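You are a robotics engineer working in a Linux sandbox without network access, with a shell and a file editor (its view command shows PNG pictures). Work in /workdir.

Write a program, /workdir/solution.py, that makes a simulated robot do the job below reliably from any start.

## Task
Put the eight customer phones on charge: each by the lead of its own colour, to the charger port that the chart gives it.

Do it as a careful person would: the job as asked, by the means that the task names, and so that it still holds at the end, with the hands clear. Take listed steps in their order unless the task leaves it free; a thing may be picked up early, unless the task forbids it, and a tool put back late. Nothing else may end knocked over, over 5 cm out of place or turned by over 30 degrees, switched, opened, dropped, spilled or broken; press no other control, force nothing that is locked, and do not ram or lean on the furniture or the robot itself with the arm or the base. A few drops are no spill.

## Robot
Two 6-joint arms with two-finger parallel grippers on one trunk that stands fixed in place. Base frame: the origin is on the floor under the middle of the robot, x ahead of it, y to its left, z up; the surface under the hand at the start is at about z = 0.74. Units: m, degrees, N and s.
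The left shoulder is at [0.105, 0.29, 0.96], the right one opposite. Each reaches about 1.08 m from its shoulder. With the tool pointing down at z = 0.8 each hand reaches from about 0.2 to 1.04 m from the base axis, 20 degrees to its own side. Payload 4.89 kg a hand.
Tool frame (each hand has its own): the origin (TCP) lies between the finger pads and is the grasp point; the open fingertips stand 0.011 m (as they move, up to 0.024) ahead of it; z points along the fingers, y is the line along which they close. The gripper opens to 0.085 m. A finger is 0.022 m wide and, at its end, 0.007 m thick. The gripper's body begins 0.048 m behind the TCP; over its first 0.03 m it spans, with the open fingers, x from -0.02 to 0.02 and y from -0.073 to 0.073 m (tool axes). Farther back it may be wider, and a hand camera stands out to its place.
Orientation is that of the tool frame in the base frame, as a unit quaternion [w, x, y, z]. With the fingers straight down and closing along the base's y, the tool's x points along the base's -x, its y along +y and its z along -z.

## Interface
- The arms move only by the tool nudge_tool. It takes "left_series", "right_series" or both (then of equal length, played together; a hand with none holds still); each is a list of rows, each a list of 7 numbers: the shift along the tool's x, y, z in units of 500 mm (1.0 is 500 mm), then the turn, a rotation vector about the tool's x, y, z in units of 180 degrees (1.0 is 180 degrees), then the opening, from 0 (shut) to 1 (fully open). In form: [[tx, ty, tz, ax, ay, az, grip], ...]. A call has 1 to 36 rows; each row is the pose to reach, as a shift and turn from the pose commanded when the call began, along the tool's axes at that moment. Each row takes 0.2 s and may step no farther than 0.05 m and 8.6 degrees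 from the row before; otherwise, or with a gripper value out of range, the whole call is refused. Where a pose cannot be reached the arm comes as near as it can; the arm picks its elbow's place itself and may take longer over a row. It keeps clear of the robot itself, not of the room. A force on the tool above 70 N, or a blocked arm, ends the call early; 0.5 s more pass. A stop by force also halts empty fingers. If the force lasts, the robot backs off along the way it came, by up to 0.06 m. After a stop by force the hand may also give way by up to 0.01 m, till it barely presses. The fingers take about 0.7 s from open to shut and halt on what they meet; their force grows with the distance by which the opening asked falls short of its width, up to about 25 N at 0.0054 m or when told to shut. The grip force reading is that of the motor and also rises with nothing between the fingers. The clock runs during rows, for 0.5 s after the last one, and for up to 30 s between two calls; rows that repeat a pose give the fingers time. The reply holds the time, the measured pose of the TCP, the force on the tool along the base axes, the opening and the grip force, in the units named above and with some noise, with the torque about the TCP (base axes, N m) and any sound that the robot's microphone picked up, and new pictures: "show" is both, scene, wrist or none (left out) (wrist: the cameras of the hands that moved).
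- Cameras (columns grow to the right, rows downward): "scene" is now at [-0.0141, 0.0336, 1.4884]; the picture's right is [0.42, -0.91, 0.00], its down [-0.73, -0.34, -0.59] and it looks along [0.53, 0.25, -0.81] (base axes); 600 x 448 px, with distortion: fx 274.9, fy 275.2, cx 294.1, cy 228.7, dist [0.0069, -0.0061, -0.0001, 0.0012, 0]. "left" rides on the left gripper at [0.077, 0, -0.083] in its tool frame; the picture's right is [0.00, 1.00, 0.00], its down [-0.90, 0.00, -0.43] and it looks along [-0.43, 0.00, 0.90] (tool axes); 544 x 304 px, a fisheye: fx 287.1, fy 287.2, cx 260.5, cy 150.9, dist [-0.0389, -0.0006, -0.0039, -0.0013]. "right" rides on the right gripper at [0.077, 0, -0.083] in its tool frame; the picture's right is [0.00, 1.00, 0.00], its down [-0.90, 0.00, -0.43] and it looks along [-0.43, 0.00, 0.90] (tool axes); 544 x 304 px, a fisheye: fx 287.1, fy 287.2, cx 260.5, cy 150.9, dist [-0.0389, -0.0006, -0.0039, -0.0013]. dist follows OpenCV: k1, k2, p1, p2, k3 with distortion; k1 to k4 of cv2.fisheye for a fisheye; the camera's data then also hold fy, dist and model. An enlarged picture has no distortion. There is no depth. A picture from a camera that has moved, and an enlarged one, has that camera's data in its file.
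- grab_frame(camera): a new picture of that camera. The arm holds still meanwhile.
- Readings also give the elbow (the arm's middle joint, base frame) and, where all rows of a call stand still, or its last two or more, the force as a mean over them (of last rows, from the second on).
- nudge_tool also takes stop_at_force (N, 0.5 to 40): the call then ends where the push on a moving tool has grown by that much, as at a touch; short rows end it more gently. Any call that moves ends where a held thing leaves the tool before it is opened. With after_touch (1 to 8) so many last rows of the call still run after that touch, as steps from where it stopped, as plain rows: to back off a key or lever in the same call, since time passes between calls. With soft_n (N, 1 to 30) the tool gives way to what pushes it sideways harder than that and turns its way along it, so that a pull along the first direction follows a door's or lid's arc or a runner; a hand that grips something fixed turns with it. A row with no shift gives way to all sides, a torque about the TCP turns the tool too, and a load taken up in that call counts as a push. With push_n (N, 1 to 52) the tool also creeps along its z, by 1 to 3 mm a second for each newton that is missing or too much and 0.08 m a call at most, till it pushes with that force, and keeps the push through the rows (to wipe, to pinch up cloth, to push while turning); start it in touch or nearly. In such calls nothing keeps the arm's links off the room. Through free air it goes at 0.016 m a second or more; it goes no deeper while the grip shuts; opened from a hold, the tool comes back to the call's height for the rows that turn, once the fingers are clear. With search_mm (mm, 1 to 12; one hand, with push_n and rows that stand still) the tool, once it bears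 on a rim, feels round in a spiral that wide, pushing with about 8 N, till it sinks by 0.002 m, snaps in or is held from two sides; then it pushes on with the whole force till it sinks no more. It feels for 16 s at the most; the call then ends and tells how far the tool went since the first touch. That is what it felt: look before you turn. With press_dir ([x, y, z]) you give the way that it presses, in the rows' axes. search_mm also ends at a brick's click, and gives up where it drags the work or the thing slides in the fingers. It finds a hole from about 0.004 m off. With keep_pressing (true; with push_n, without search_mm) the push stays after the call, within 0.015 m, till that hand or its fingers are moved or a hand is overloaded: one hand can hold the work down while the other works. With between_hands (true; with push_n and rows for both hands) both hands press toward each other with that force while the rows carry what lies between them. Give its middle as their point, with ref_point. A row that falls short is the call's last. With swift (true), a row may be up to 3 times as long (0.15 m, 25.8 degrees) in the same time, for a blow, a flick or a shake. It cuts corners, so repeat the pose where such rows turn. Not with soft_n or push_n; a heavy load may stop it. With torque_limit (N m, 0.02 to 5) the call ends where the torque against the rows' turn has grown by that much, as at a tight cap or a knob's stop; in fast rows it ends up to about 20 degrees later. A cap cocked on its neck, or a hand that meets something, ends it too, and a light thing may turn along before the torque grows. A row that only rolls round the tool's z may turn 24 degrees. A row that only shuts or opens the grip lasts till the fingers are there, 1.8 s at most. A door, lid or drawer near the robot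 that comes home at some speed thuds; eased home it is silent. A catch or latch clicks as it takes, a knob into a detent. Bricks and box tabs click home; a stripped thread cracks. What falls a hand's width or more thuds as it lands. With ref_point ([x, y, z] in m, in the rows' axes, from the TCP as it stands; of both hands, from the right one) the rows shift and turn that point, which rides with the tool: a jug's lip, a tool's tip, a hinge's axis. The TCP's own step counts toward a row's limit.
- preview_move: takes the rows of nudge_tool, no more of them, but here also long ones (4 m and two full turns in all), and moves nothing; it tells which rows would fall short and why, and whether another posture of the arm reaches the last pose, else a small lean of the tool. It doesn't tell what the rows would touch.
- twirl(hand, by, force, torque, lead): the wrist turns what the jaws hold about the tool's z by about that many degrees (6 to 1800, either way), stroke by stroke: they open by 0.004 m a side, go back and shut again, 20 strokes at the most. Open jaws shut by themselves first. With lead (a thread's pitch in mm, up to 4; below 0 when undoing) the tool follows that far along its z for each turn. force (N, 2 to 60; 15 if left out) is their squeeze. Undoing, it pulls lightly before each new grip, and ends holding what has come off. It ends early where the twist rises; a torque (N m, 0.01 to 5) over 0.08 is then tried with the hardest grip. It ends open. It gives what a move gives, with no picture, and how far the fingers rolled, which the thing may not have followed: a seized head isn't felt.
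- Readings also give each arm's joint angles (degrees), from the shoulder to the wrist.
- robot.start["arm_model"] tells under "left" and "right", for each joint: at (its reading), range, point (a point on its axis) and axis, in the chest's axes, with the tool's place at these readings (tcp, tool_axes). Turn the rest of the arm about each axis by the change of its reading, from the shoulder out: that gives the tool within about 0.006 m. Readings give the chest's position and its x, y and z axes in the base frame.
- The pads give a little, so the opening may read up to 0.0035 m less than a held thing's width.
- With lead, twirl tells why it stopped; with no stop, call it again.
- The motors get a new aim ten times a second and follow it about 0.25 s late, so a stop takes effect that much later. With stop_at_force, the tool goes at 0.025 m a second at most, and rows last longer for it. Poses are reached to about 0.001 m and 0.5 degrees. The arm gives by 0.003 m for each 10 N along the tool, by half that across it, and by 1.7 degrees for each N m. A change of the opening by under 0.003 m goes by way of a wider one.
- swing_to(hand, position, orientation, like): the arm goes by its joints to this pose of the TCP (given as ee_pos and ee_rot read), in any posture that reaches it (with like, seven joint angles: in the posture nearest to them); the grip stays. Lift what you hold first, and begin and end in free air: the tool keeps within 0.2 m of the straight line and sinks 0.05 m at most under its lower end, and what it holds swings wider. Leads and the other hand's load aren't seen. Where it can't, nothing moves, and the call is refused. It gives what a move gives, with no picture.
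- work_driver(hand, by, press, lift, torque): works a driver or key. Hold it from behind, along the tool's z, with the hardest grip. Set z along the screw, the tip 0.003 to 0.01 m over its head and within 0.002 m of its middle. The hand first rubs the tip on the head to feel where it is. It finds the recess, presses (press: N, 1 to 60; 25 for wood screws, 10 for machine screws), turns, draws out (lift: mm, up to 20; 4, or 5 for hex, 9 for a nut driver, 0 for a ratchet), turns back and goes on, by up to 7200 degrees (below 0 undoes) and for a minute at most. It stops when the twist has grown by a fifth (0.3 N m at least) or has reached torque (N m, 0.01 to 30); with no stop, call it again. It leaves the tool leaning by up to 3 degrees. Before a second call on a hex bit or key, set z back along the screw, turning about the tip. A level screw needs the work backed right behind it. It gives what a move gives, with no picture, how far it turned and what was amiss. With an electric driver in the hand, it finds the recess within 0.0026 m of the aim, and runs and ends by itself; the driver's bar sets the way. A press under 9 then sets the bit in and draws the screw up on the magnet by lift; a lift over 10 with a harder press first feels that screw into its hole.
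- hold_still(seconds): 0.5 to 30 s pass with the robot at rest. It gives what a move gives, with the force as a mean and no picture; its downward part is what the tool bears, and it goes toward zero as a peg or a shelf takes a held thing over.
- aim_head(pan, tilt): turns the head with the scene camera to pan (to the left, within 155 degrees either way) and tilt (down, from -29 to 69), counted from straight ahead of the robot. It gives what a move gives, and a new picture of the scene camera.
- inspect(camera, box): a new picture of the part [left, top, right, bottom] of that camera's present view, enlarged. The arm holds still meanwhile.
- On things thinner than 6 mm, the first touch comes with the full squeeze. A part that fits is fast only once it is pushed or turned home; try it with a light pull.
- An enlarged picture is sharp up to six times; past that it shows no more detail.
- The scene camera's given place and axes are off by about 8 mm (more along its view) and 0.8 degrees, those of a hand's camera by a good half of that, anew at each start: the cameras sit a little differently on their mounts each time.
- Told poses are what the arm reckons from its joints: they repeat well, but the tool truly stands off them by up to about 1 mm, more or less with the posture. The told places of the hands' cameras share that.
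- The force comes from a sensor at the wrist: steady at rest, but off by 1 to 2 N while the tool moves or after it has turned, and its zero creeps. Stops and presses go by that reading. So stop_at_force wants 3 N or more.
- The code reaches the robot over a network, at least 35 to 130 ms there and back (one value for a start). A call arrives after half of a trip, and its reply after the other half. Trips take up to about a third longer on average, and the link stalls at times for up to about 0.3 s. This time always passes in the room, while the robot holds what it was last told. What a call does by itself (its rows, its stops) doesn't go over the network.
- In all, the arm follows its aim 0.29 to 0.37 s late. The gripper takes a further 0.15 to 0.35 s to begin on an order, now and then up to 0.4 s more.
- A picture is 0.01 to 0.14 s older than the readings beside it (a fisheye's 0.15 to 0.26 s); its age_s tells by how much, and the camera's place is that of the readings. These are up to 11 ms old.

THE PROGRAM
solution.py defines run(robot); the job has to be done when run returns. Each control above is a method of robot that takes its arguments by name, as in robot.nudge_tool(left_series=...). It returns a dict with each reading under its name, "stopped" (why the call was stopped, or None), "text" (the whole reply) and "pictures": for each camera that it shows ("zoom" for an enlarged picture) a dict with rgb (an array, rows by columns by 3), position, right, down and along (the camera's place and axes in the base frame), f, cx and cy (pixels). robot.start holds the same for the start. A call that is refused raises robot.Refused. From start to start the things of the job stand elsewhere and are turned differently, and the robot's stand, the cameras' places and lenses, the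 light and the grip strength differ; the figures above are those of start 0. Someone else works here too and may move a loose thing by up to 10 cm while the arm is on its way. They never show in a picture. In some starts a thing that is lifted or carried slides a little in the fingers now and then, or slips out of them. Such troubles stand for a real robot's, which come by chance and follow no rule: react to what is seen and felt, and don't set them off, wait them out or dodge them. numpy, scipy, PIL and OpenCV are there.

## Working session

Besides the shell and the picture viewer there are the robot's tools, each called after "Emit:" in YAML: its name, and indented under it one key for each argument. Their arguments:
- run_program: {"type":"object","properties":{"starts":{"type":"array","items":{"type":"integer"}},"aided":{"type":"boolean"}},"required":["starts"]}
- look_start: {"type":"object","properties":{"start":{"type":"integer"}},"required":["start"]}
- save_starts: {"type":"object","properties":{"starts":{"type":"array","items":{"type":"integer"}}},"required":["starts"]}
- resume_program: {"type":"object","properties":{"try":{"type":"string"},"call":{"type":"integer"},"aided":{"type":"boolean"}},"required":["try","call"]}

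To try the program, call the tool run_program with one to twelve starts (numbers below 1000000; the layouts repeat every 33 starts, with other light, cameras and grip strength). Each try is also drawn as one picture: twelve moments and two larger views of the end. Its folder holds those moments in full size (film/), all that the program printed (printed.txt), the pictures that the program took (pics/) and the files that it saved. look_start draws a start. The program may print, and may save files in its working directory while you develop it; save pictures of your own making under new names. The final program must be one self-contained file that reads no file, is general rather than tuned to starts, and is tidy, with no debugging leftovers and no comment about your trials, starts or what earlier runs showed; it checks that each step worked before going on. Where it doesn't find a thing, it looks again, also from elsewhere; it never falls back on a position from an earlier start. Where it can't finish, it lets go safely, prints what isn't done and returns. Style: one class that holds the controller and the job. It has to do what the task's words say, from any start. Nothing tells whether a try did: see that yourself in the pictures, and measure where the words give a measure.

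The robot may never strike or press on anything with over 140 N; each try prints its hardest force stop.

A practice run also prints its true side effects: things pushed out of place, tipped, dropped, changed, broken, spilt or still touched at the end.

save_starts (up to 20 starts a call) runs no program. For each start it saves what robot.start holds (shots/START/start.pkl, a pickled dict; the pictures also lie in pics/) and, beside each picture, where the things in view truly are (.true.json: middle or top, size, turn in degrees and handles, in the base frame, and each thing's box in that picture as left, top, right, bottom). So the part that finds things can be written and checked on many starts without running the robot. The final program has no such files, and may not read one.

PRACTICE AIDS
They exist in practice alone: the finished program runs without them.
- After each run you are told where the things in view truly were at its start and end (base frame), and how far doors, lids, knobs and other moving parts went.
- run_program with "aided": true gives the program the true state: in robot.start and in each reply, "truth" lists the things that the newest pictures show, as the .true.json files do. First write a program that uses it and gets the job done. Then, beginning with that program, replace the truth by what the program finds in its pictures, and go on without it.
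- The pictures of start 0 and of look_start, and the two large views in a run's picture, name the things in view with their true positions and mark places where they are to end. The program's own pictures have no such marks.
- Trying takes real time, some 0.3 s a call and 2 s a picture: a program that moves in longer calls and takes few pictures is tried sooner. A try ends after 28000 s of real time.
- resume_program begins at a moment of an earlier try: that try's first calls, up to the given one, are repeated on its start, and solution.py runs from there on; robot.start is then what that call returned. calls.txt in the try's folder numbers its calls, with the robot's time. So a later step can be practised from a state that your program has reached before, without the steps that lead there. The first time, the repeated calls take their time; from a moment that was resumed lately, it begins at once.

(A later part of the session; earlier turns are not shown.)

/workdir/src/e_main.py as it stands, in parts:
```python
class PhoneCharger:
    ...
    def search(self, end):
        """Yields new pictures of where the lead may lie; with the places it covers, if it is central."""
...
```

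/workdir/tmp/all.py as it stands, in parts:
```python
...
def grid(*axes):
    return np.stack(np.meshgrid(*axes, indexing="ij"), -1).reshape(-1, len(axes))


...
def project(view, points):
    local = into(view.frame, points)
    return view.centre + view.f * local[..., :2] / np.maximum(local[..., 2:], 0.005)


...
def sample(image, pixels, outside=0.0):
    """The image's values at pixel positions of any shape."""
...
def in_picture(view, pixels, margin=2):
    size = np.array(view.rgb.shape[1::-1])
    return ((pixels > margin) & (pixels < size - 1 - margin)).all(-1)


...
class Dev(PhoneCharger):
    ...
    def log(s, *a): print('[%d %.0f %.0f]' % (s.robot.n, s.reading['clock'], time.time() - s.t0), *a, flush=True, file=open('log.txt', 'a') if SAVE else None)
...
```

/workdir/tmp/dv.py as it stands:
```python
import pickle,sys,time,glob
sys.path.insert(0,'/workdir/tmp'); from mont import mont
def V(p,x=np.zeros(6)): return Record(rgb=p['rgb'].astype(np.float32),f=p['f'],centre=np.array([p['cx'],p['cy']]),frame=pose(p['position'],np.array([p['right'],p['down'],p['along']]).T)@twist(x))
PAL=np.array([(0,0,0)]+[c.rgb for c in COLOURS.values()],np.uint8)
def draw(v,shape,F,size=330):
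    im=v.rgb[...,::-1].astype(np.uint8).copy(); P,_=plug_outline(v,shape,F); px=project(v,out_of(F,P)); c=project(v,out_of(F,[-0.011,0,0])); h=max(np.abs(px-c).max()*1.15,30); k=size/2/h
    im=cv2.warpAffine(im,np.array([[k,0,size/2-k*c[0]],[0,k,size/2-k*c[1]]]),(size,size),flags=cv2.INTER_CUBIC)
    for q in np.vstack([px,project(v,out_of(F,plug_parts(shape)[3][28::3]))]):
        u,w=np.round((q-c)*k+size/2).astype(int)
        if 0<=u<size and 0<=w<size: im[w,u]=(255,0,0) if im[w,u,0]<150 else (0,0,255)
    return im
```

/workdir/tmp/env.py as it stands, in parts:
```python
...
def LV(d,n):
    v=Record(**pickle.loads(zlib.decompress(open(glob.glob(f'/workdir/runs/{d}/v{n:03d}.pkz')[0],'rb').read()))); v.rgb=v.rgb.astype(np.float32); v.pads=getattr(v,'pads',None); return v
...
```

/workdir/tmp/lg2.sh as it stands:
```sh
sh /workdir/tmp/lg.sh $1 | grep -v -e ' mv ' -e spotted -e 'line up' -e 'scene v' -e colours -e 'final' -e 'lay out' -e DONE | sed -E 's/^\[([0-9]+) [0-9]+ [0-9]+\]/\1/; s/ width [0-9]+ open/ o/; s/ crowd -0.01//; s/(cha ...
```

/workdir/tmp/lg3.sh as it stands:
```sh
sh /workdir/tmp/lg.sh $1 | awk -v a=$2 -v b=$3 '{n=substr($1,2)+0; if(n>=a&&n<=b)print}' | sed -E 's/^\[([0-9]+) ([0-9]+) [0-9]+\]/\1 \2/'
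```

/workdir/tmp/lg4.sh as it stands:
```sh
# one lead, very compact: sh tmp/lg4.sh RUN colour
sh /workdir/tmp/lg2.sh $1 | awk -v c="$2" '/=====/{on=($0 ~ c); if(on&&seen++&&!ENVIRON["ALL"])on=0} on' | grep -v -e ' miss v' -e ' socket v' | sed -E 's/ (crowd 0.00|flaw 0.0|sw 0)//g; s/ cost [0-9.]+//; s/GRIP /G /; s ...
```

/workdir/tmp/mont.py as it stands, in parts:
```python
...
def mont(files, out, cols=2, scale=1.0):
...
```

```bash
cd /workdir && ls runs | tail -12 && cat tmp/lg.sh && sh tmp/lg2.sh 012_start29 | tail -60
```

```text
011_start1
011_start14
011_start27
011_start7
012_start2
012_start21
012_start23
012_start25
012_start29
012_start3
012_start8
012_start9
# compact log view
f=$1; shift
grep -v adjust /workdir/runs/$f/log.txt | sed -E 's/stopped in row ([0-9]+) \((left|right) hand\): /S\1 /g; s/the force on the tool changed by as much as was asked/force/g; s/; the commanded pose now lies on the row.s line, as far along as the tool got//g; s/; the commanded pose is now the measured one//g; s/it sank and bears again, or is held from two sides/sank/g; s/the (left|right) tool went since the first touch/went/; s/  +/ /g' | cut -c1-230
154 miss v39
157 socket v40 None
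157 TROUBLE its plug did not go into the socket ; survey [-0.2 0.02 0. ] 41
168 m43 (-97 50 5.6 | -136 52 19) 0.88
170 m44 (-97 50 5.5 | -136 52 18) 0.90 ; GRIP d1 s35 x1 o 27 crowd 0.00 flaw 0.0 skew 11 sw 0 cost 0.5
176 hold v45 (-0.1 -0.5 -0.3 | -0.5 1.6 0.0) 0.97 0.97 n1 ; PUSH True calls 3 (2.4 0.6 -0.8 | 0.1 0.3 -0.1)
183 ===== yellow
187 m48 (-10 166 4.1 | -70 0 -1) 0.96 ; GRIP d0 s85 x1 o 31 crowd 0.00 flaw 0.5 skew -1 sw 0 cost 9.0
200 m50 (-133 -11 4.3 | -65 10 -1) 0.96 ; GRIP d1 s42 x1 o 31 crowd 0.00 flaw 0.0 skew -1 sw 0 cost 0.4 ; landing 190
206 hold v51 (0.4 0.1 0.4 | -0.3 -2.4 0.7) 0.97 0.97 n1 ; PUSH True calls 3 (0.2 -0.2 0.2 | 0.3 0.8 -0.1) ; survey [-0.19 -0.02 0. ] 52
218 m54 (-182 -55 5.0 | -167 6 138) 0.95 ; GRIP d1 s42 x1 o 23 crowd 0.00 flaw 0.0 skew 138 sw 0 cost 0.2
224 hold v55 (-0.0 0.1 0.1 | 0.6 0.7 0.5) 0.84 0.84 n21 ; PUSH True calls 3 (-0.2 -0.2 -1.0 | 0.1 0.0 -0.1)
232 ===== green
236 m58 (-142 167 4.4 | -75 0 -1) 0.92 ; GRIP d0 s85 x1 o 31 crowd 0.00 flaw 0.2 skew -1 sw 0 cost 7.3
241 TROUBLE the arm did not arrive (S10 the held thing left the tool) ; survey [-0.15 0.21 0. ] 59
249 m61 (-139 176 4.1 | -61 -0 -2) 0.95 ; GRIP d1 s58 x1 o 31 crowd 0.00 flaw 0.6 skew -2 sw 0 cost 1.6 ; landing 180
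256 hold v62 (0.1 0.2 1.1 | -0.9 -2.6 0.1) 0.98 0.98 n1 ; PUSH True calls 3 (2.5 -0.0 -1.9 | 0.3 0.9 0.1) ; survey [-0.19 0.05 0. ] 63
268 m65 (-165 -22 4.1 | 172 17 -28) 0.96 ; GRIP d1 s58 x1 o 26 crowd 0.00 flaw 0.0 skew -36 sw 0 cost 1.4
274 hold v66 (-0.3 -0.0 -0.2 | -1.8 -0.2 0.1) 0.86 0.86 n1 ; PUSH True calls 3 (0.4 0.3 -0.7 | -0.3 0.2 0.8)
281 ===== white ; survey [-0.34 0.33 0. ] 68 ; GRIP None ; survey [-0.26 0.24 0. ] 69 ; survey [-0.34 0.35 0. ] 70 ; GRIP None ; survey [-0.09 0.21 0. ] 71 ; survey [-0.19 0. 0. ] 72
295 m74 (-88 -197 4.3 | 73 0 -3) 0.90 ; GRIP d1 s42 x1 o 31 crowd 0.00 flaw 0.4 skew -3 sw 0 cost 0.6 ; landing 190
302 hold v75 (2.2 0.1 -0.1 | -0.4 -1.2 -0.2) 0.33 0.96 n2 ; PUSH True calls 3 (4.0 -0.2 -1.4 | 0.0 2.0 -0.1) ; survey [-0.19 -0.11 0. ] 76
314 m78 (-110 -170 7.9 | -155 -2 97) 0.73 ; GRIP d1 s72 x1 o 23 crowd 0.00 flaw 0.0 skew 97 sw 0 cost 3.7
320 hold v79 (-0.4 0.0 -0.1 | -0.3 0.5 0.5) 0.96 0.96 n1 ; PUSH True calls 6 (-2.2 1.2 1.1 | 0.3 0.2 -0.0)
330 ===== orange
334 m82 (30 -182 3.5 | 121 12 -85) 0.29 ; GRIP None ; survey [ 0.04 -0.19 0. ] 83
340 m85 (33 -179 4.3 | 119 0 -0) 0.94 ; GRIP d1 s42 x1 o 31 crowd 0.00 flaw 0.1 skew -0 sw 0 cost 0.4 ; landing 190
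347 hold v86 (-0.1 0.0 0.1 | 0.6 -1.9 0.1) 0.98 0.98 n1 ; PUSH True calls 3 (1.8 -0.3 -1.4 | 0.1 1.8 -0.1) ; survey [-0.19 -0.05 0. ] 87
359 m89 (-133 -87 3.8 | 165 10 -41) 0.94 ; GRIP d1 s58 x1 o 23 crowd 0.00 flaw 0.0 skew -41 sw 0 cost 1.5
365 hold v90 (0.8 -0.4 -0.3 | 0.3 0.0 -0.9) 0.90 0.90 n1 ; PUSH True calls 4 (-0.7 1.0 -2.5 | -0.0 -0.1 -0.3)
373 ===== purple
377 m93 (219 -109 4.4 | 91 1 -1) 0.96 ; GRIP d1 s42 x1 o 31 crowd 0.00 flaw 0.0 skew -1 sw 0 cost 0.1 ; landing 190
384 hold v94 (0.9 0.2 0.6 | 1.2 -1.8 0.2) 0.98 0.98 n1 ; PUSH True calls 3 (2.7 -0.0 -1.3 | 0.1 0.8 0.0) ; survey [-0.19 -0.14 0. ] 95
396 m97 (-93 -137 5.7 | -173 -1 76) 0.62 ; GRIP d0 s85 x1 o 24 crowd 0.00 flaw 2.2 skew 76 sw 0 cost 9.2 ; survey [-0.21 -0.05 0. ] 98
410 m100 (-168 -13 5.3 | 156 1 -37) 0.95 ; GRIP d1 s42 x1 o 26 crowd 0.00 flaw 0.1 skew -37 sw 0 cost 1.8
416 hold v101 (0.3 -0.1 -0.2 | -1.1 -0.2 -0.4) 0.87 0.87 n1 ; PUSH True calls 3 (-0.4 0.3 0.4 | -0.1 0.6 0.2)
423 ===== pink
427 m104 (119 -168 4.6 | 56 1 -0) 0.88
429 m105 (119 -168 4.7 | 56 1 0) 0.90 ; GRIP d1 s42 x1 o 31 crowd 0.00 flaw 0.0 skew 0 sw 0 cost 0.3 ; landing 190
436 hold v106 (0.1 0.1 0.0 | 0.5 -1.6 -0.4) 0.95 0.95 n1 ; PUSH True calls 3 (1.9 -0.2 -0.6 | 0.0 0.9 -0.1) ; survey [-0.19 -0.08 0. ] 107
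448 m109 (-152 -250 5.3 | -136 0 59) 0.97
450 m110 (-152 -249 5.5 | -136 0 59) 0.96 ; GRIP d1 s42 x1 o 25 crowd 0.00 flaw 2.9 skew 50 sw 0 cost 5.4
456 hold v111 (0.3 -0.2 0.5 | 0.3 -0.7 0.3) 0.97 0.97 n1 ; PUSH True calls 2 (-2.0 -0.8 0.2 | -0.1 0.1 0.2)
462 CHECK pops 0
479 seen 1.00 0.89 1.00 1.00 1.00 0.98 1.00 1.00 1.00 0.86 1.00 1.00 1.00 1.00 1.00 1.00 v127
481 ===== SABOTAGE red phone
481 UNPLUG
490 ===== red
490 CHECK pops 1
497 seen 1.00 0.78 1.00 1.00 1.00 1.00 1.00 1.00 1.00 0.75 1.00 1.00 1.00 1.00 1.00 1.00 v133
498 ===== blue
498 ===== yellow
498 ===== green
498 ===== white
498 ===== orange
498 ===== purple
498 ===== pink
498 CHECK pops 0
508 seen 1.00 0.64 1.00 0.85 1.00 0.97 1.00 1.00 1.00 0.85 1.00 1.00 1.00 1.00 1.00 1.00 v141
510 END seated 16 pics 142 real 1780 MISS:blph MISS:blph MISS:blph T:its_plug_did_not lay:blph T:the_arm_did_not CABLE:whch CABLE:whch lay:puph |896| UNPLUG:reph
```

```bash
cd /workdir && cat tmp/t6.py tmp/t2.py tmp/t5.py tmp/holds.py tmp/offs.py; sed -n '/def push_home/,/def insert/p' tmp/src_v3/e_main.py
```

```text
exec(open('tmp/env.py').read())
# python tmp/t6.py cols size RUN:n,n ...   plain views
ims=[]; S=int(sys.argv[2])
for a in sys.argv[3:]:
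    d,ns=a.split(':')
    for n in map(int,ns.split(',')):
        v=LV(d,n); im=cv2.resize(v.rgb[...,::-1].astype(np.uint8),(S,S),interpolation=cv2.INTER_CUBIC); cv2.putText(im,d[9:]+':%d'%n,(3,14),0,.5,(0,255,0),1); ims.append(im)
mont(ims,'tmp/a.png',int(sys.argv[1]),1)
exec(open('tmp/env.py').read())
ims=[]
for a in sys.argv[3:]:
    d,ns=a.split(':'); M=pickle.load(open(f'runs/{d}/marks.pkl','rb'))
    for n in map(int,ns.split(',')):
        m=[m for m in M if n in m[0]][-1]; v=LV(d,n); im=draw(v,Record(**m[1]),m[2],int(sys.argv[2])); cv2.putText(im,d[9:]+':%d'%n,(3,14),0,.5,(0,255,0),1); ims.append(im)
mont(ims,'tmp/a.png',int(sys.argv[1]),1)
exec(open('tmp/env.py').read())
d=sys.argv[1]; ims=[]
for n in map(int,sys.argv[4:]):
    v=LV(d,n); ims+= [BGR(v,n), np.where(v.hidden[...,None],60,PAL[v.labels][...,::-1]).astype(np.uint8)]
mont(ims,'tmp/a.png',int(sys.argv[2]),float(sys.argv[3]))
exec(open('tmp/env.py').read())
for d in sys.argv[1:]:
    out=[]; L=open(f'runs/{d}/log.txt').read().split('\n')
    for l in L:
        if '=====' in l: col=l.split()[-1]
        if m:=re.search(r'GRIP (\w+) \w+ direct (\d) slope (\d+).* skew (\S+)',l): g=m.groups(); first=1
        if m:=re.search(r'hold v(\d+) .* (\S+) n\d+',l):
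            n=int(m.group(1)); h,w=HELD(d,n); sk=(skew_of(h)+90)%180-90
            out.append(('\n  %s%s s%s k%s:'%(col[:2],g[0][:2],g[2],g[3]) if first else '')+' v%d k%.0f w%.1f q%s'%(n,sk,w*1000,m.group(2)[1:])); first=0
        if m:=re.search(r'PUSH (\w+) calls (\d+) \((\S+)',l): out.append(' %s%s'%(m.group(1)[0],m.group(2))+('(%s)'%m.group(3) if m.group(1)=='False' else ''))
    s=''.join(out).split('\n'); ok=[x for x in s if re.fullmatch(r'  \w+ s\d+ k\S+: v\d+ k\S+ w\S+ q\S+ T[23]',x)]
    print(d,'ok',len(ok),' '.join(x.split()[0][2:]+x.split()[4][1:] for x in ok if x.split()[0][2:]=='ph' and x.split()[0][:2] not in('ye','or')),'\n'.join(x for x in s if x not in ok))
exec(open('tmp/env.py').read())
for d in sys.argv[1:]:
    out=[]; L=open(f'runs/{d}/log.txt').read().split('\n'); j,_=JOBRUN(d)
    S=j.station['left']; g0=np.round((S[:2,3]-[.528,.204])/.05)*.05+[.528,.204]
    for l in L:
        if '=====' in l: col=l.split()[-1]
        if 'SABOT' in l: break
        if m:=re.search(r'GRIP (\w+) \w+ direct (\d) slope (\d+).* skew (\S+)',l): g=m.groups()
        if m:=re.search(r'hold v(\d+) .* (\S+) n\d+',l): h,w=HELD(d,int(m.group(1))); sk=(skew_of(h)+90)%180-90
        if m:=re.search(r' mv . \d+ \(([^)]*)\)',l): a=[float(x) for x in m.group(1).replace('|','').split()]
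        if m:=re.search(r'PUSH True calls (\d+) \((\S+) (\S+) (\S+)',l):
            e=[e for e in j.ends if (e.colour,e.name)==(col,g[0])][0]; R=turned(*a[3:])@FINGERS_DOWN
            seat=min(e.seats,key=lambda s:apart(s,pose(rot=R)@h)[1]); off=seat[:3,:3]@[float(x) for x in m.groups()[1:]]
            lean=np.degrees(np.arctan2(R[1,2],R[0,2]))
            if int(m.group(1))>3 or 'all' in __import__('os').environ: out.append('%s%s k%.0f w%.1f L%.0f T%s(%.1f %.1f)'%(col[:2],g[0][0],sk,w*1000,lean,m.group(1),*off[:2]))
            if g[0]=='charger' and abs(sk)<5: j.__dict__.setdefault('c',[]).append(off)
    print(d,'cal',((S[:3,3]-[*g0,.74])*1000).round(1),'%.1f'%np.degrees(S[1,0]),'usb',np.median(getattr(j,'c',[[0,0,0]]),0).round(1),'\n  ','; '.join(out))
    def push_home(self, seat):
        """Pushes the held plug into its socket and tells whether it snapped in."""
        held, tip = self.held.held, self.held.end.shape.tip[-1, 0]
        home = seat @ np.linalg.inv(held)

        def height():
            return (self.tool() @ held)[2, 3] - seat[2, 3]

        def snapped():
            return "snap" in self.reading["text"] and height() < 3 * MM

        def press(start, force):
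            self.glide(start, shifted(start, -(height() + 0.012) * UP), step=0.002, stop_at_force=force)
            return snapped()

        def press_on():
            return height() < tip - 2.5 * MM and press(self.tool(), 25)

        above = shifted(home, (tip + 2.5 * MM) * UP)
        self.glide(shifted(home, height() * UP), above, above, step=0.015)
        if press(shifted(above, (above - self.tool())[:3, 3] * [0.8, 0.8, 0]), 12) or press_on():
            return True
        self.glide(shifted(home, (tip + MM) * UP), step=0.004)
        self.play([shifted(home, (tip + MM) * UP)] * 3, push_n=18, search_mm=4,
                  press_dir=(-home[2, :3]).tolist())
        return snapped() or press_on()

    def insert(self):
```

```bash
cd /workdir && python tmp/t6.py 4 450 012_start29:129,130,131,132,134,136,138,140
```

```text
(no output)
```

View /workdir/tmp/a.png

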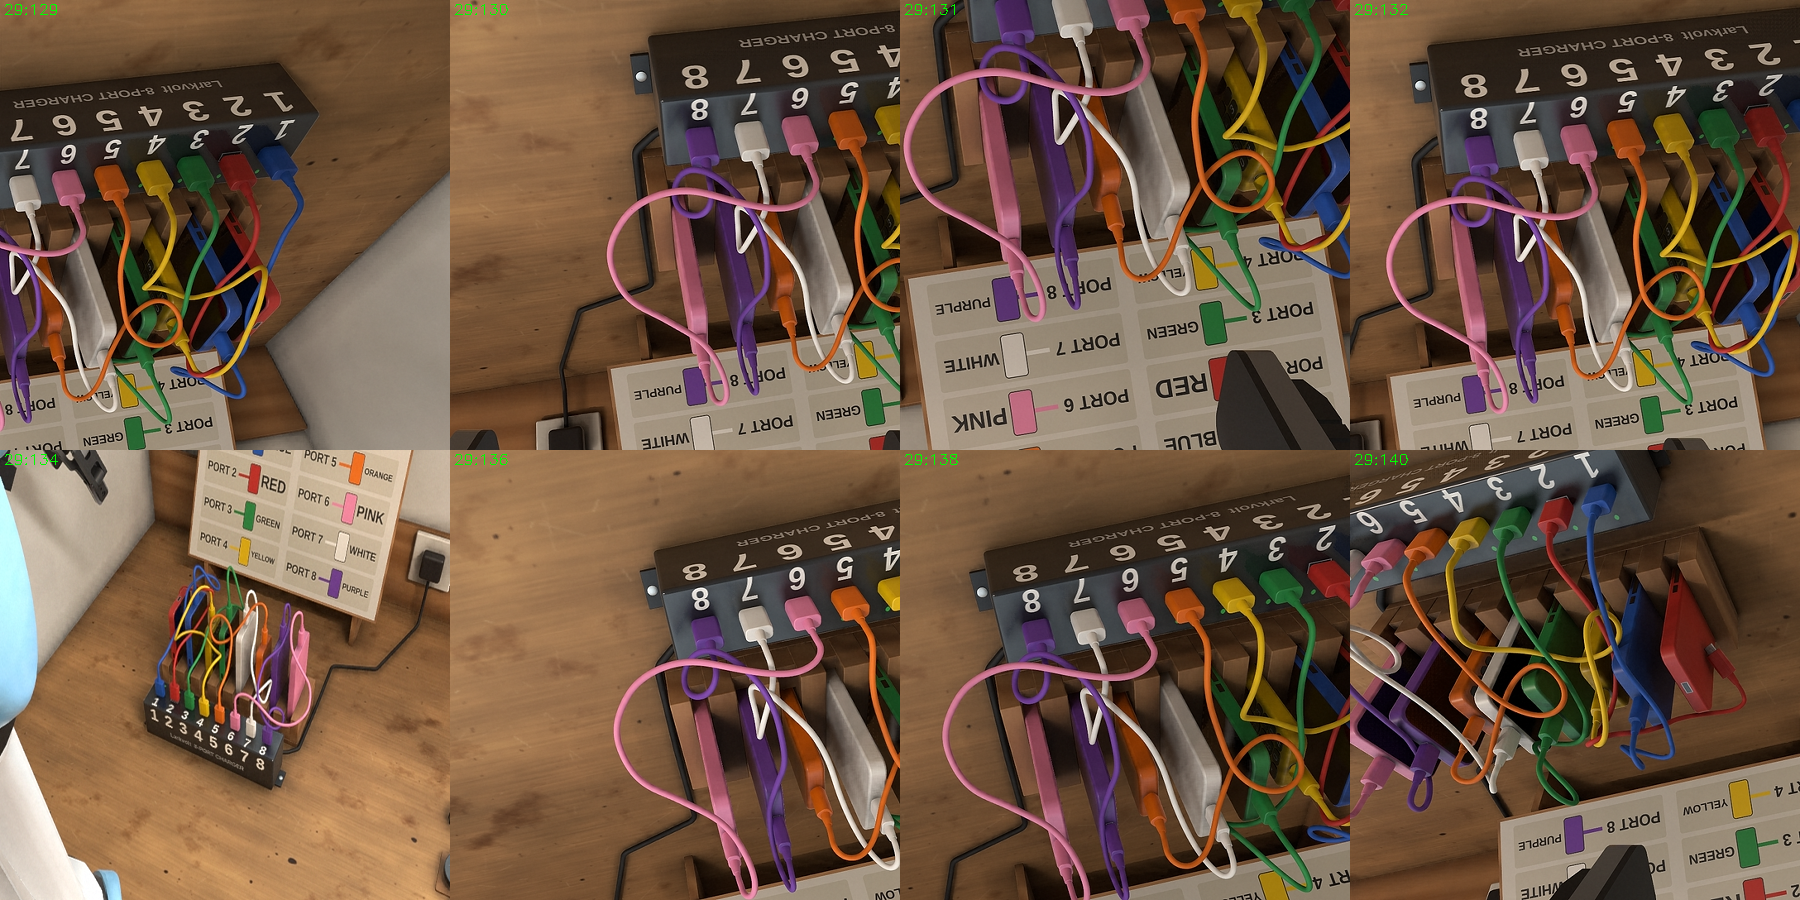

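```bash
cd /workdir && sh tmp/lg4.sh 012_start25 pink; echo; python tmp/t5.py 012_start25 4 0.7 129 130 131 132 133 136
```

```text
487 ===== pink
491 m131 (234 -194 4.3 | 56 1 -2) .00 ; G None
495 m133 (233 -194 4.4 | 57 2 -2) .00 ; G None ; sv [ .21 -.26] 134
501 m136 (234 -194 4.3 | 58 2 -2) .00 ; G None
505 m138 (265 -215 3.9 | 56 -1 -0) .90 ; G d0 s85 x-1 flaw .5 k-0
510 TROUBLE the arm did not arrive (S1 the held thing left the tool) ; sv [ .26 -.23] 139
518 m141 (233 -194 4.7 | 57 1 2) .00 ; G None
522 m143 (267 -214 3.8 | 58 0 -2) .90 ; G d0 s85 x-1 flaw .1 k-2 ; sv [-.25 -.27] 144
537 m146 (-209 -177 6.8 | 4 5 92) .81 ; G d0 s85 x-1 k92 ; sv [-.28 -.24] 147
551 m149 (-195 -70 6.5 | 27 5 90) .81 ; G d0 s85 x-1 k90 ; sv [-.23 -.15] 150
565 m152 (-294 -247 3.6 | -94 0 -1) .93 ; G d1 s42 x1 flaw .9 k-1
571 hv153 .91 ; T3(2.4) ; sv [-.19 -.08] 154
583 m156 (-146 -74 7.4 | -127 -6 34) .95
585 m157 (-146 -74 7.4 | -127 -6 34) .95 ; G d1 s42 x1 flaw .5 k34
591 hv158 .87 ; F9(-8.3)
605 hv161 .88 ; F9(-8.0)
619 hv164 .90 ; F9(-8.3)
632 TROUBLE its plug did not go into the socket ; sv [-.2 .05] 167
643 m169 (-40 14 2.7 | 74 2 -25) .49 ; G None ; sv [-.19 .] 170
649 m172 (-47 13 -1.1 | 83 5 -20) .53 ; G None ; sv [-.09 .21] 173 ; sv [-.08 -.24] 174 ; sv [.25 .] 175 ; sv [ .19 -.23] 176
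657 UNPLUG
670 m178 (-242 165 4.4 | 95 18 -5) .94
672 m179 (-242 165 4.6 | 95 18 -5) .94 ; G d1 s42 x1 k-5
678 hv180 .93 ; T3(2.0) ; sv [-.19 -.08] 181
690 m183 (-117 -57 5.2 | 141 0 27) .97
699 TROUBLE the charger's lamps were not made out
708 TROUBLE the charger's lamps were not made out
709 FAILED pink
710 CHECK pops 0
730 seen 1.00 1.00 1.00 .92 .18 .97 .00 .98 1.00 .98 1.00 .77 1.00 .97 1.00 1.00 v209
Traceback (most recent call last):
  File "/workdir/tmp/t5.py", line 4, in <module>
    v=LV(d,n); ims+= [BGR(v,n), np.where(v.hidden[...,None],60,PAL[v.labels][...,::-1]).astype(np.uint8)]
                                         ^^^^^^^^
AttributeError: 'types.SimpleNamespace' object has no attribute 'hidden'
```

View /workdir/tmp/a.png

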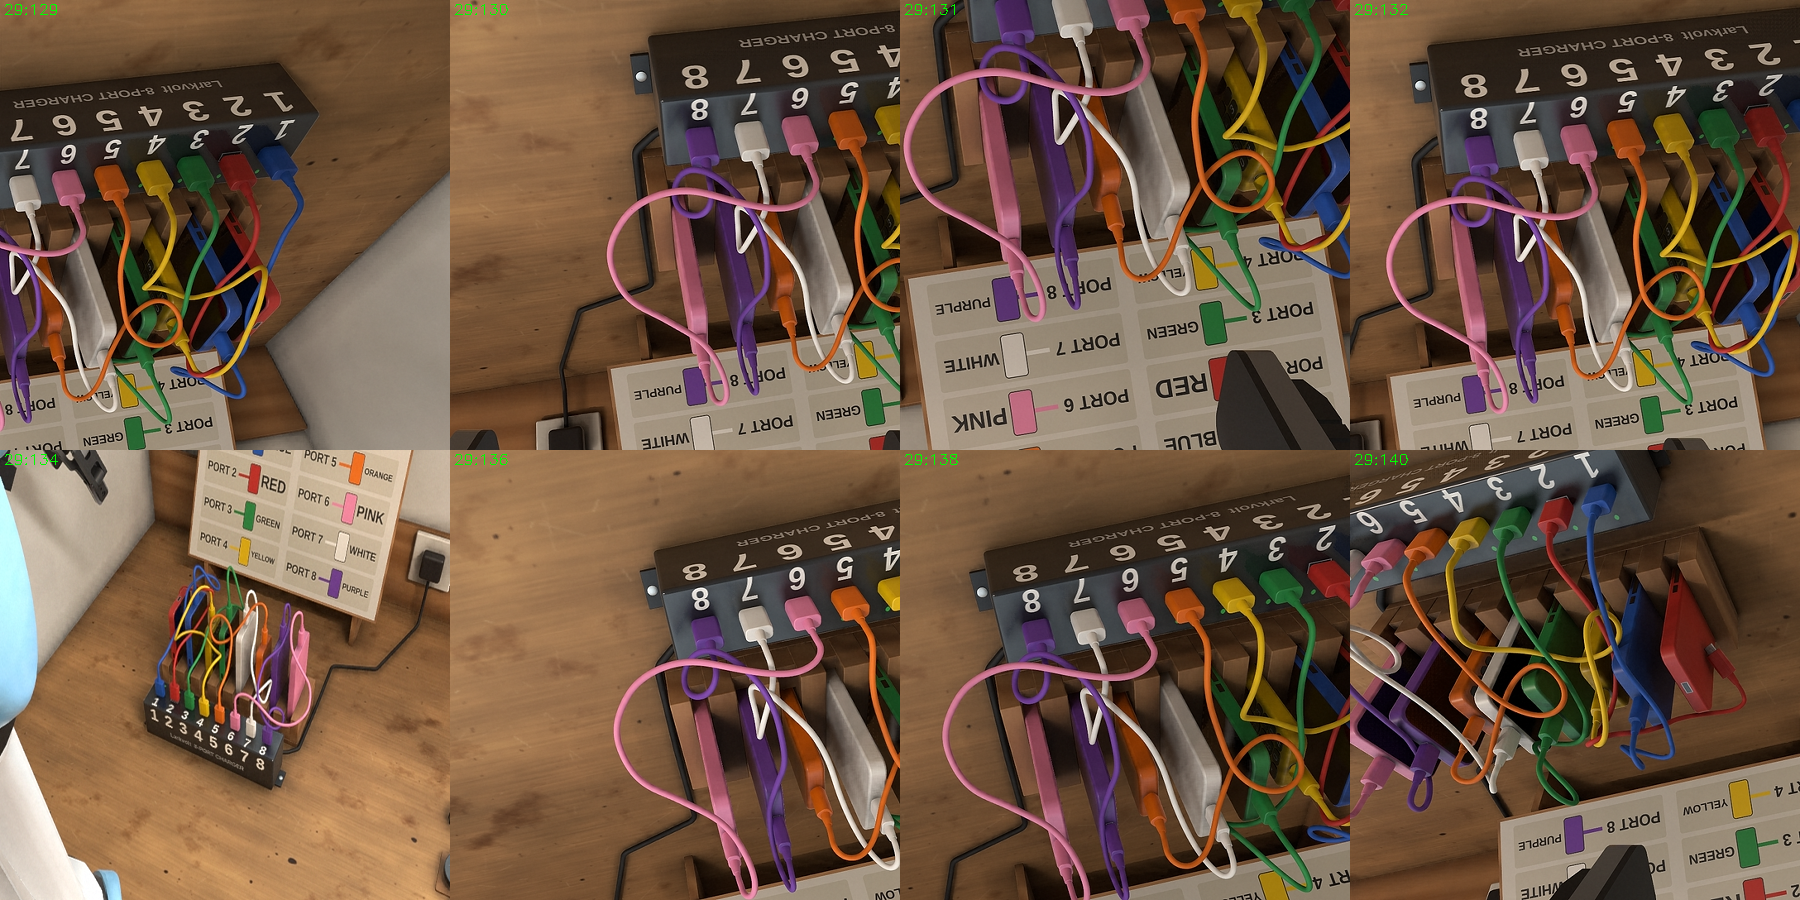

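```bash
cd /workdir && python tmp/t5.py 012_start25 6 0.55 130 131 134 144 147 150
```

```text
(no output)
```

View /workdir/tmp/a.png

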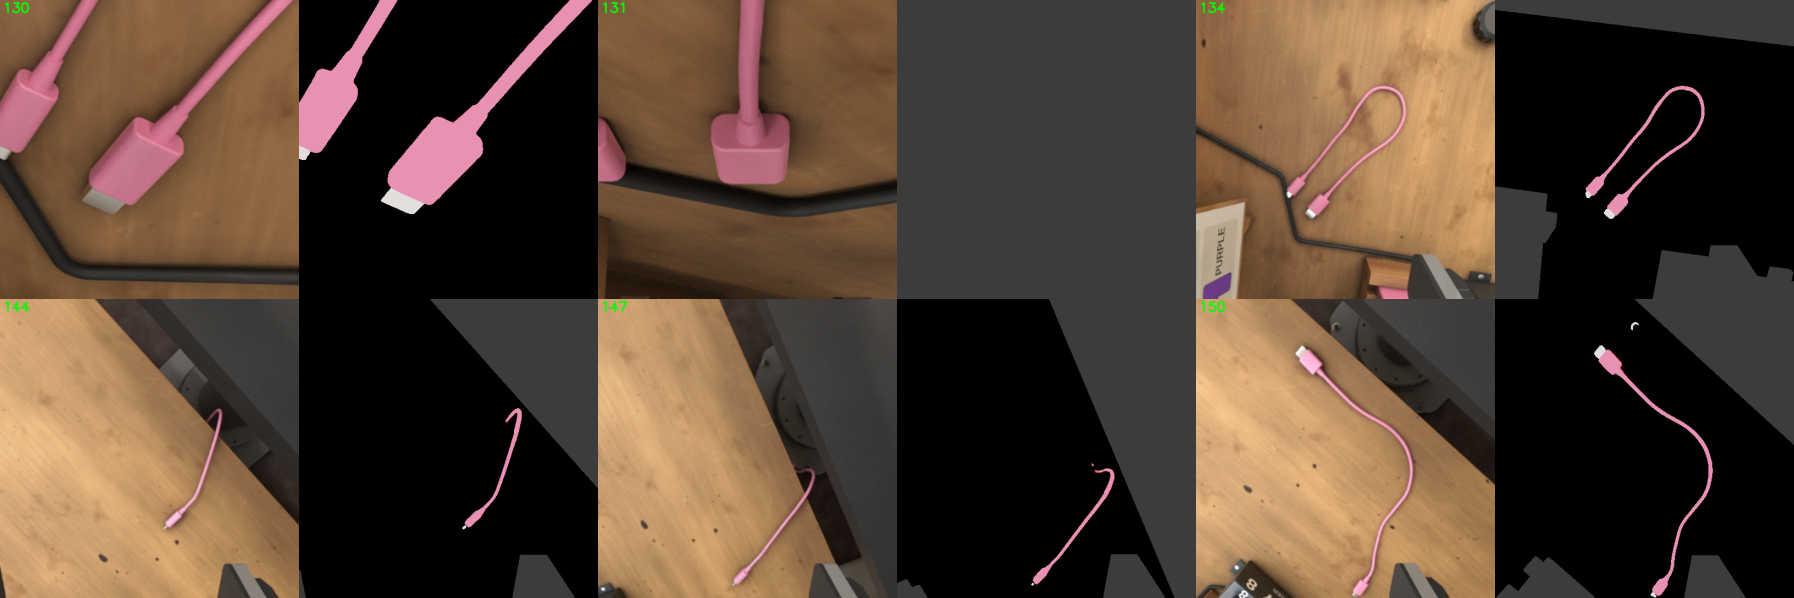

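```bash
cd /workdir && cat > tmp/t9.py <<'EOF'
exec(open('tmp/env.py').read())
# top-down mosaics of surveys with the model's desk edge
ims=[]
for d in sys.argv[1:]:
    L=open(f'runs/{d}/log.txt').read()
    ns=[int(n) for n in re.findall(r'survey \[[^]]*\] (\d+)',L)]
    P=grid(np.arange(0.1,-0.45,-0.002),np.arange(0.5,-0.5,-0.002),[0]).reshape(275,500,3)
    out=np.zeros((275,500,3),np.float32)
    for n in ns:
        v=LV(d,n); px=project(v,P); ok=in_picture(v,px); out[ok]=sample(v.rgb,px)[ok]
    im=out[...,::-1].astype(np.uint8).copy()
    for x in (-0.3,-0.36): cv2.line(im,(0,int((0.1-x)/0.002)),(500,int((0.1-x)/0.002)),(0,255,0),1)
    cv2.line(im,(int((0.5-.388)/.002),0),(int((0.5-.388)/.002),275),(0,255,0),1)
    cv2.putText(im,d[9:]+' '+re.search(r'calibrated left \((\S+ \S+)',L).group(1),(3,14),0,.5,(0,255,255),1); ims.append(im)
mont(ims,'tmp/a.png',3,1)
EOF
python tmp/t9.py 012_start25 012_start29 012_start23 012_start2 012_start3 012_start8; cat shots/25/pics/*scene.true.json 2>/dev/null | head -c 1500; ls shots | head -40
```

```text
{"time_s": 0.0, "things": [{"name": "red lead", "centre": [0.793, 0.502, 0.743], "corners": [[0.735, 0.439, 0.745], [0.792, 0.418, 0.744], [0.834, 0.549, 0.742], [0.796, 0.565, 0.743]], "top_z": 0.745, "box": [222, 152, 253, 170]}, {"name": "red charger plug", "centre": [0.725, 0.421, 0.745], "size": [0.017, 0.009, 0.041], "yaw": -30.0, "tilt": 89, "foot_top_z": [0.739, 0.752], "box": [243, 170, 251, 176]}, {"name": "red phone plug", "centre": [0.788, 0.4, 0.744], "size": [0.008, 0.013, 0.036], "yaw": 9.0, "tilt": 90, "foot_top_z": [0.74, 0.748]}, {"name": "blue lead", "centre": [0.736, 0.439, 0.742], "corners": [[0.711, 0.499, 0.742], [0.716, 0.357, 0.744], [0.759, 0.361, 0.744], [0.748, 0.502, 0.742]], "top_z": 0.744, "box":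 [228, 165, 255, 177]}, {"name": "blue phone plug", "centre": [0.758, 0.343, 0.744], "size": [0.008, 0.013, 0.036], "yaw": 131.0, "tilt": 90, "foot_top_z": [0.74, 0.748]}, {"name": "yellow lead", "centre": [0.407, 0.436, 0.744], "corners": [[0.353, 0.476, 0.744], [0.443, 0.364, 0.744], [0.473, 0.384, 0.745], [0.376, 0.496, 0.749]], "top_z": 0.749, "box": [189, 221, 233, 244]}, {"name": "yellow charger plug", "centre": [0.455, 0.348, 0.744], "size": [0.017, 0.009, 0.041], "yaw": 37.0, "tilt": 90, "foot_top_z": [0.74, 0.749], "box": [233, 224, 245, 230]}, {"name": "yellow phone plug", "centre": [0.485, 0.368, 0.745], "size": [0.01, 0.01, 0.04], "yaw": -141.0, "tilt": 90, "foot_top_z": [0.74, 0.751], "box": [231, 217, 242, 221]}, {"name": "green lead", "cen0
1
10
11
12
13
14
15
16
17
18
19
2
20
21
22
23
24
25
26
27
28
29
3
30
31
32
4
5
6
7
8
9
```

View /workdir/tmp/a.png

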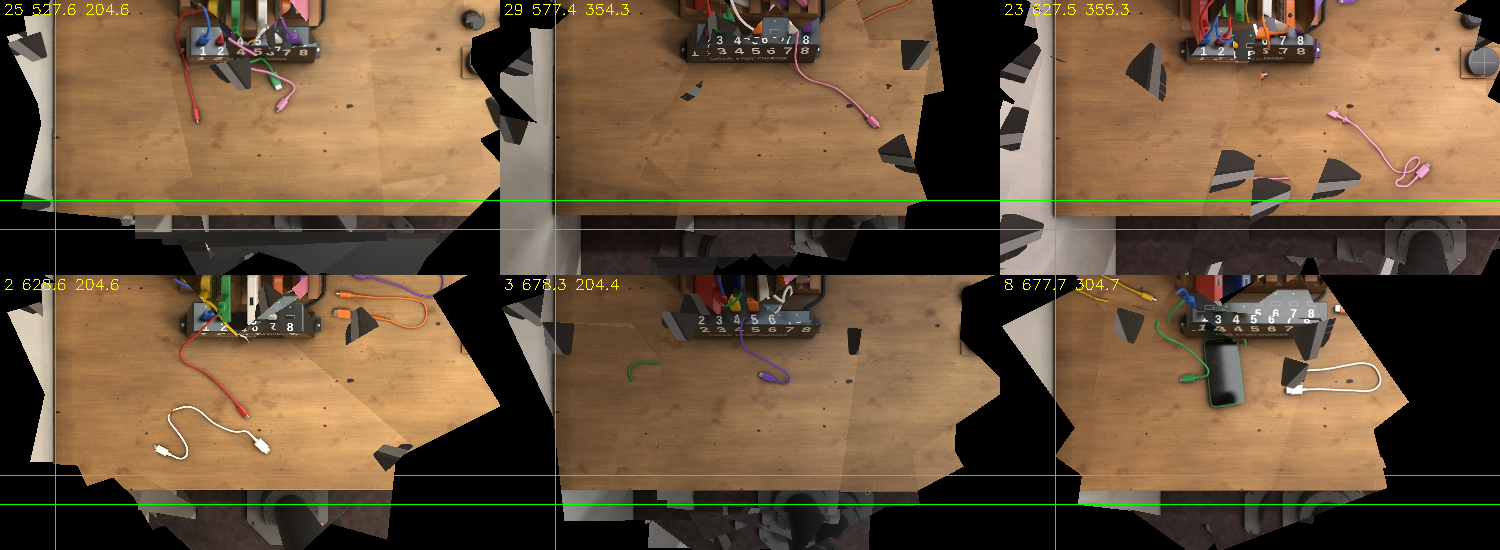

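```bash
cd /workdir && sh tmp/lg3.sh 012_start25 505 560 | cut -c1-200
```

```text
505 831 measured [137, 138] (265.7 -215.2 3.9 | 56 -1 -0) 0.90
505 831 GRIP phone left direct 0 slope 85 side -1 width 13 open 27 crowd 0.00 flaw 0.5 skew -0 sw 0 cost 7.6
506 832 mv l 2 (257.4 -228.0 41.5 | 56 -6 -0) err [ 0.1 -0.1 0.7] F [-0.3 -0.3 0.8] w 27.6 
507 834 mv l 4 (257.6 -227.8 25.3 | 56 -6 -0) err [0.3 0.1 0.5] F [-0.4 0.3 1. ] w 27.6 
508 835 mv l 1 (257.6 -227.8 25.4 | 56 -6 -0) err [0.3 0.1 0.6] F [-0.7 0.5 1.1] w 13.2 
508 835 lay out
509 837 mv l 3 (255.7 -230.3 75.0 | 56 -6 -0) err [ 0.1 0.2 -0.2] F [-1.1 0.5 -0.3] w 12.8 
510 839 mv l 46 (255.8 -230.1 74.8 | 56 -6 -0) err [349. -91.3 39.6] F [ 0.3 -0.3 1. ] w 0.0 S1 the held thing left the tool
510 839 TROUBLE RuntimeError: the arm did not arrive (S1 the held thing left the tool)
511 840 mv l 1 (255.9 -230.3 75.2 | 56 -6 -0) err [ 0.1 -0.2 0.4] F [-0.2 -0.1 0.4] w 20.8 
512 841 mv l 3 (253.5 -233.1 124.7 | 56 -6 -0) err [-0.3 -0.3 0.1] F [ 0. -0.1 0.7] w 20.8 
513 843 mv l 6 (251.3 -216.6 298.9 | 61 13 -5) err [-0.6 0. 0.3] F [-0.6 -0.3 -0.1] w 84.8 
514 843 survey [ 0.26 -0.23 0. ] 139
514 843 spotted v139 w17 0.96(233.6 -193.7 5.0 | 57 0 0) 0.93(267.7 -213.7 5.0 | 57 0 90) 0.47(215.9 -228.9 5.0 | -102 0 90)
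514 843 spotted v139 w13 0.96(267.1 -214.3 5.0 | 58 0 0) 0.70(230.7 -193.3 5.0 | 62 0 0) 0.52(250.3 -246.9 5.0 | -106 -0 90)
514 843 line up pink charger (233.6 -193.7 5.0 | 57 0 0)
515 846 mv l 6 (254.4 -236.0 93.7 | 80 -7 2) err [-0.1 -0.6 0.5] F [-0.3 0. 0.2] w 41.6 
517 848 mv l 9 (205.9 -236.5 63.5 | 58 -48 -1) err [ 0.1 0.4 -0.2] F [ 0.1 -0.7 0.1] w 31.6 
518 848 measured [140, 141] (233.7 -194.9 4.7 | 57 1 2) 0.00
518 848 GRIP None
518 848 line up pink phone (267.1 -214.3 5.0 | 58 0 0)
519 851 mv l 7 (221.2 -140.1 115.1 | 41 -12 11) err [ 0. -0.1 -0.1] F [-0.3 0.2 0.9] w 37.6 
521 852 mv l 4 (257.5 -229.1 73.7 | 58 -5 0) err [-0.1 0.1 -0.8] F [0.3 0.1 0. ] w 27.6 
522 852 measured [142, 143] (267.1 -214.6 3.8 | 58 0 -2) 0.90
522 852 GRIP phone left direct 0 slope 85 side -1 width 13 open 27 crowd 0.00 flaw 0.1 skew -2 sw 0 cost 7.1
523 854 mv l 2 (259.7 -227.0 41.4 | 58 -5 -1) err [0.4 0.1 0.8] F [-0.7 -0.1 0.4] w 27.6 
524 856 mv l 4 (259.3 -227.2 24.5 | 58 -5 0) err [-0. -0.1 -0.1] F [-0.4 -0.2 0.5] w 27.6 
525 857 mv l 1 (259.5 -227.3 24.9 | 58 -5 0) err [ 0.2 -0.2 0.3] F [ 0.5 -0.3 1.7] w 13.2 
525 857 lay out
526 859 mv l 3 (258.8 -230.1 74.5 | 58 -4 0) err [ 0.6 -0.5 -0.3] F [-0.2 -0.3 -0.6] w 12.8 
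528 870 mv l 46 (-107.6 -124.1 35.5 | 46 -5 2) err [ 0.5 0.3 -0.3] F [-0.3 0.6 0.9] w 12.8 
529 871 mv l 2 (-106.9 -124.0 28.4 | 46 -5 2) err [1.2 0.4 2.6] F [-2.3 0.6 7.9] w 12.8 
530 873 mv l 1 (-107.0 -124.0 28.5 | 46 -5 2) err [-0.1 0. 0.1] F [-0.2 0.3 1. ] w 27.6 
531 874 mv l 3 (-109.4 -127.1 73.1 | 46 -5 2) err [-0. -0. -2.5] F [-0.5 -0.2 0.2] w 27.6 
532 877 mv l 8 (-208.9 -237.0 299.6 | 45 16 -6) err [0.5 0. 0.1] F [-0.2 -0.7 0.7] w 85.2 
533 877 survey [-0.25 -0.27 0. ] 144
533 877 spotted v144 w17 0.94(-210.3 -175.6 5.0 | 4 0 90)
533 877 spotted v144 w13 0.96(-210.7 -175.4 5.0 | 4 0 90) 0.67(-352.7 -239.1 5.0 | -142 0 90)
533 877 line up pink phone (-210.7 -175.4 5.0 | 4 0 90)
534 879 mv l 7 (-230.2 -259.9 84.6 | 8 -1 -7) err [ 0.4 -0.8 0.5] F [0.3 0.4 2.1] w 32.0 
536 880 mv l 3 (-228.4 -176.4 74.6 | 4 -5 -0) err [-0.1 0.3 0.1] F [0.2 0.2 2.2] w 22.0 
537 880 measured [145, 146] (-209.5 -177.1 6.8 | 4 5 92) 0.81
537 880 GRIP phone left direct 0 slope 85 side -1 width 8 open 22 crowd 0.00 flaw 0.0 skew 92 sw 0 cost 7.1
538 882 mv l 2 (-222.3 -178.1 39.2 | 4 0 -0) err [ 0.5 -0.1 -0.6] F [0.2 0.8 2.3] w 22.0 
539 884 mv l 4 (-222.1 -178.4 23.5 | 4 0 -0) err [ 0.7 -0.4 -0.3] F [0. 0.6 2.8] w 22.0 
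540 885 mv l 1 (-222.1 -178.4 23.7 | 4 0 -0) err [0. 0. 0.2] F [0.5 0.5 2.8] w 8.4 
540 885 lay out
541 888 mv l 3 (-222.7 -177.9 74.1 | 4 0 -0) err [-0.6 0.4 0.4] F [0. 1.1 2.3] w 8.4 
542 896 mv l 30 (-184.0 -62.5 35.8 | 62 -5 -1) err [-0.5 0.3 0.3] F [-0.4 -0.1 0.9] w 8.4 
543 897 mv l 3 (-183.5 -62.6 26.7 | 62 -5 -1) err [0. 0.2 1.2] F [-0.3 0.9 5.6] w 8.4 
544 899 mv l 1 (-183.6 -62.6 26.8 | 62 -5 -1) err [-0.1 0. 0.1] F [-0.3 -0.1 0.1] w 22.4 
545 900 mv l 3 (-185.5 -65.5 74.0 | 63 -5 -1) err [-0.2 -0.4 -1.4] F [-0.2 -0.3 -0.4] w 22.4 
546 902 mv l 9 (-264.4 -217.7 303.1 | 62 10 -8) err [ 0.8 -1.2 -0.5] F [0. 0.4 0.5] w 84.8 
547 902 survey [-0.28 -0.24 0. ] 147
547 902 spotted v147 w17 0.95(-195.8 -69.1 5.0 | 29 0 90)
547 902 spotted v147 w13 0.96(-196.3 -69.4 5.0 | 29 0 90) 0.60(-327.6 -140.9 5.0 | 51 0 90)
547 902 line up pink phone (-196.3 -69.4 5.0 | 29 0 90)
548 905 mv l 7 (-184.3 -142.1 86.8 | 33 -3 -2) err [-0. -0.5 0. ] F [-0.3 0.6 1.1] w 32.4 
550 906 mv l 3 (-211.3 -78.0 74.7 | 29 -5 -0) err [ 0.4 -0.1 0.2] F [0.1 0.1 1.5] w 21.6 
551 906 measured [148, 149] (-195.9 -70.9 6.5 | 27 5 90) 0.81
551 906 GRIP phone left direct 0 slope 85 side -1 width 8 open 22 crowd 0.00 flaw 0.0 skew 90 sw 0 cost 7.1
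552 908 mv l 2 (-207.8 -76.6 39.4 | 26 -0 -0) err [ 0.1 0.3 -0.4] F [0. 0.9 1.8] w 21.6 
553 910 mv l 4 (-207.8 -76.6 23.8 | 26 -0 -0) err [ 0.1 0.3 -0. ] F [0.3 0.1 2. ] w 21.6 
554 911 mv l 1 (-207.8 -76.6 23.9 | 26 -0 -0) err [0.1 0.3 0.1] F [-0.4 0.8 2.1] w 8.4 
554 911 lay out
555 914 mv l 3 (-208.0 -76.7 73.6 | 26 -0 -0) err [-0. -0.1 -0.3] F [0.1 0.3 1.2] w 8.4 
556 922 mv l 30 (-118.3 11.5 35.9 | 55 -5 -3) err [-0.2 -0.9 -0.2] F [ 0.2 -0.2 1.1] w 8.4 
557 923 mv l 2 (-117.6 13.0 25.9 | 55 -5 -3) err [ 0.5 0.6 -0.2] F [-0.4 0.5 0.7] w 8.4 
558 924 mv l 1 (-117.6 13.0 26.0 | 55 -5 -3) err [0. 0. 0.1] F [-0.4 0. 0.6] w 22.4 
559 925 mv l 3 (-121.1 11.0 76.2 | 55 -5 -3) err [-0. -0.1 0.3] F [0. 0.4 1. ] w 22.4 
560 927 mv l 8 (-224.6 -124.7 305.2 | 38 9 -13) err [0.2 0.9 0.7] F [0.1 0. 1.2] w 85.2 
```

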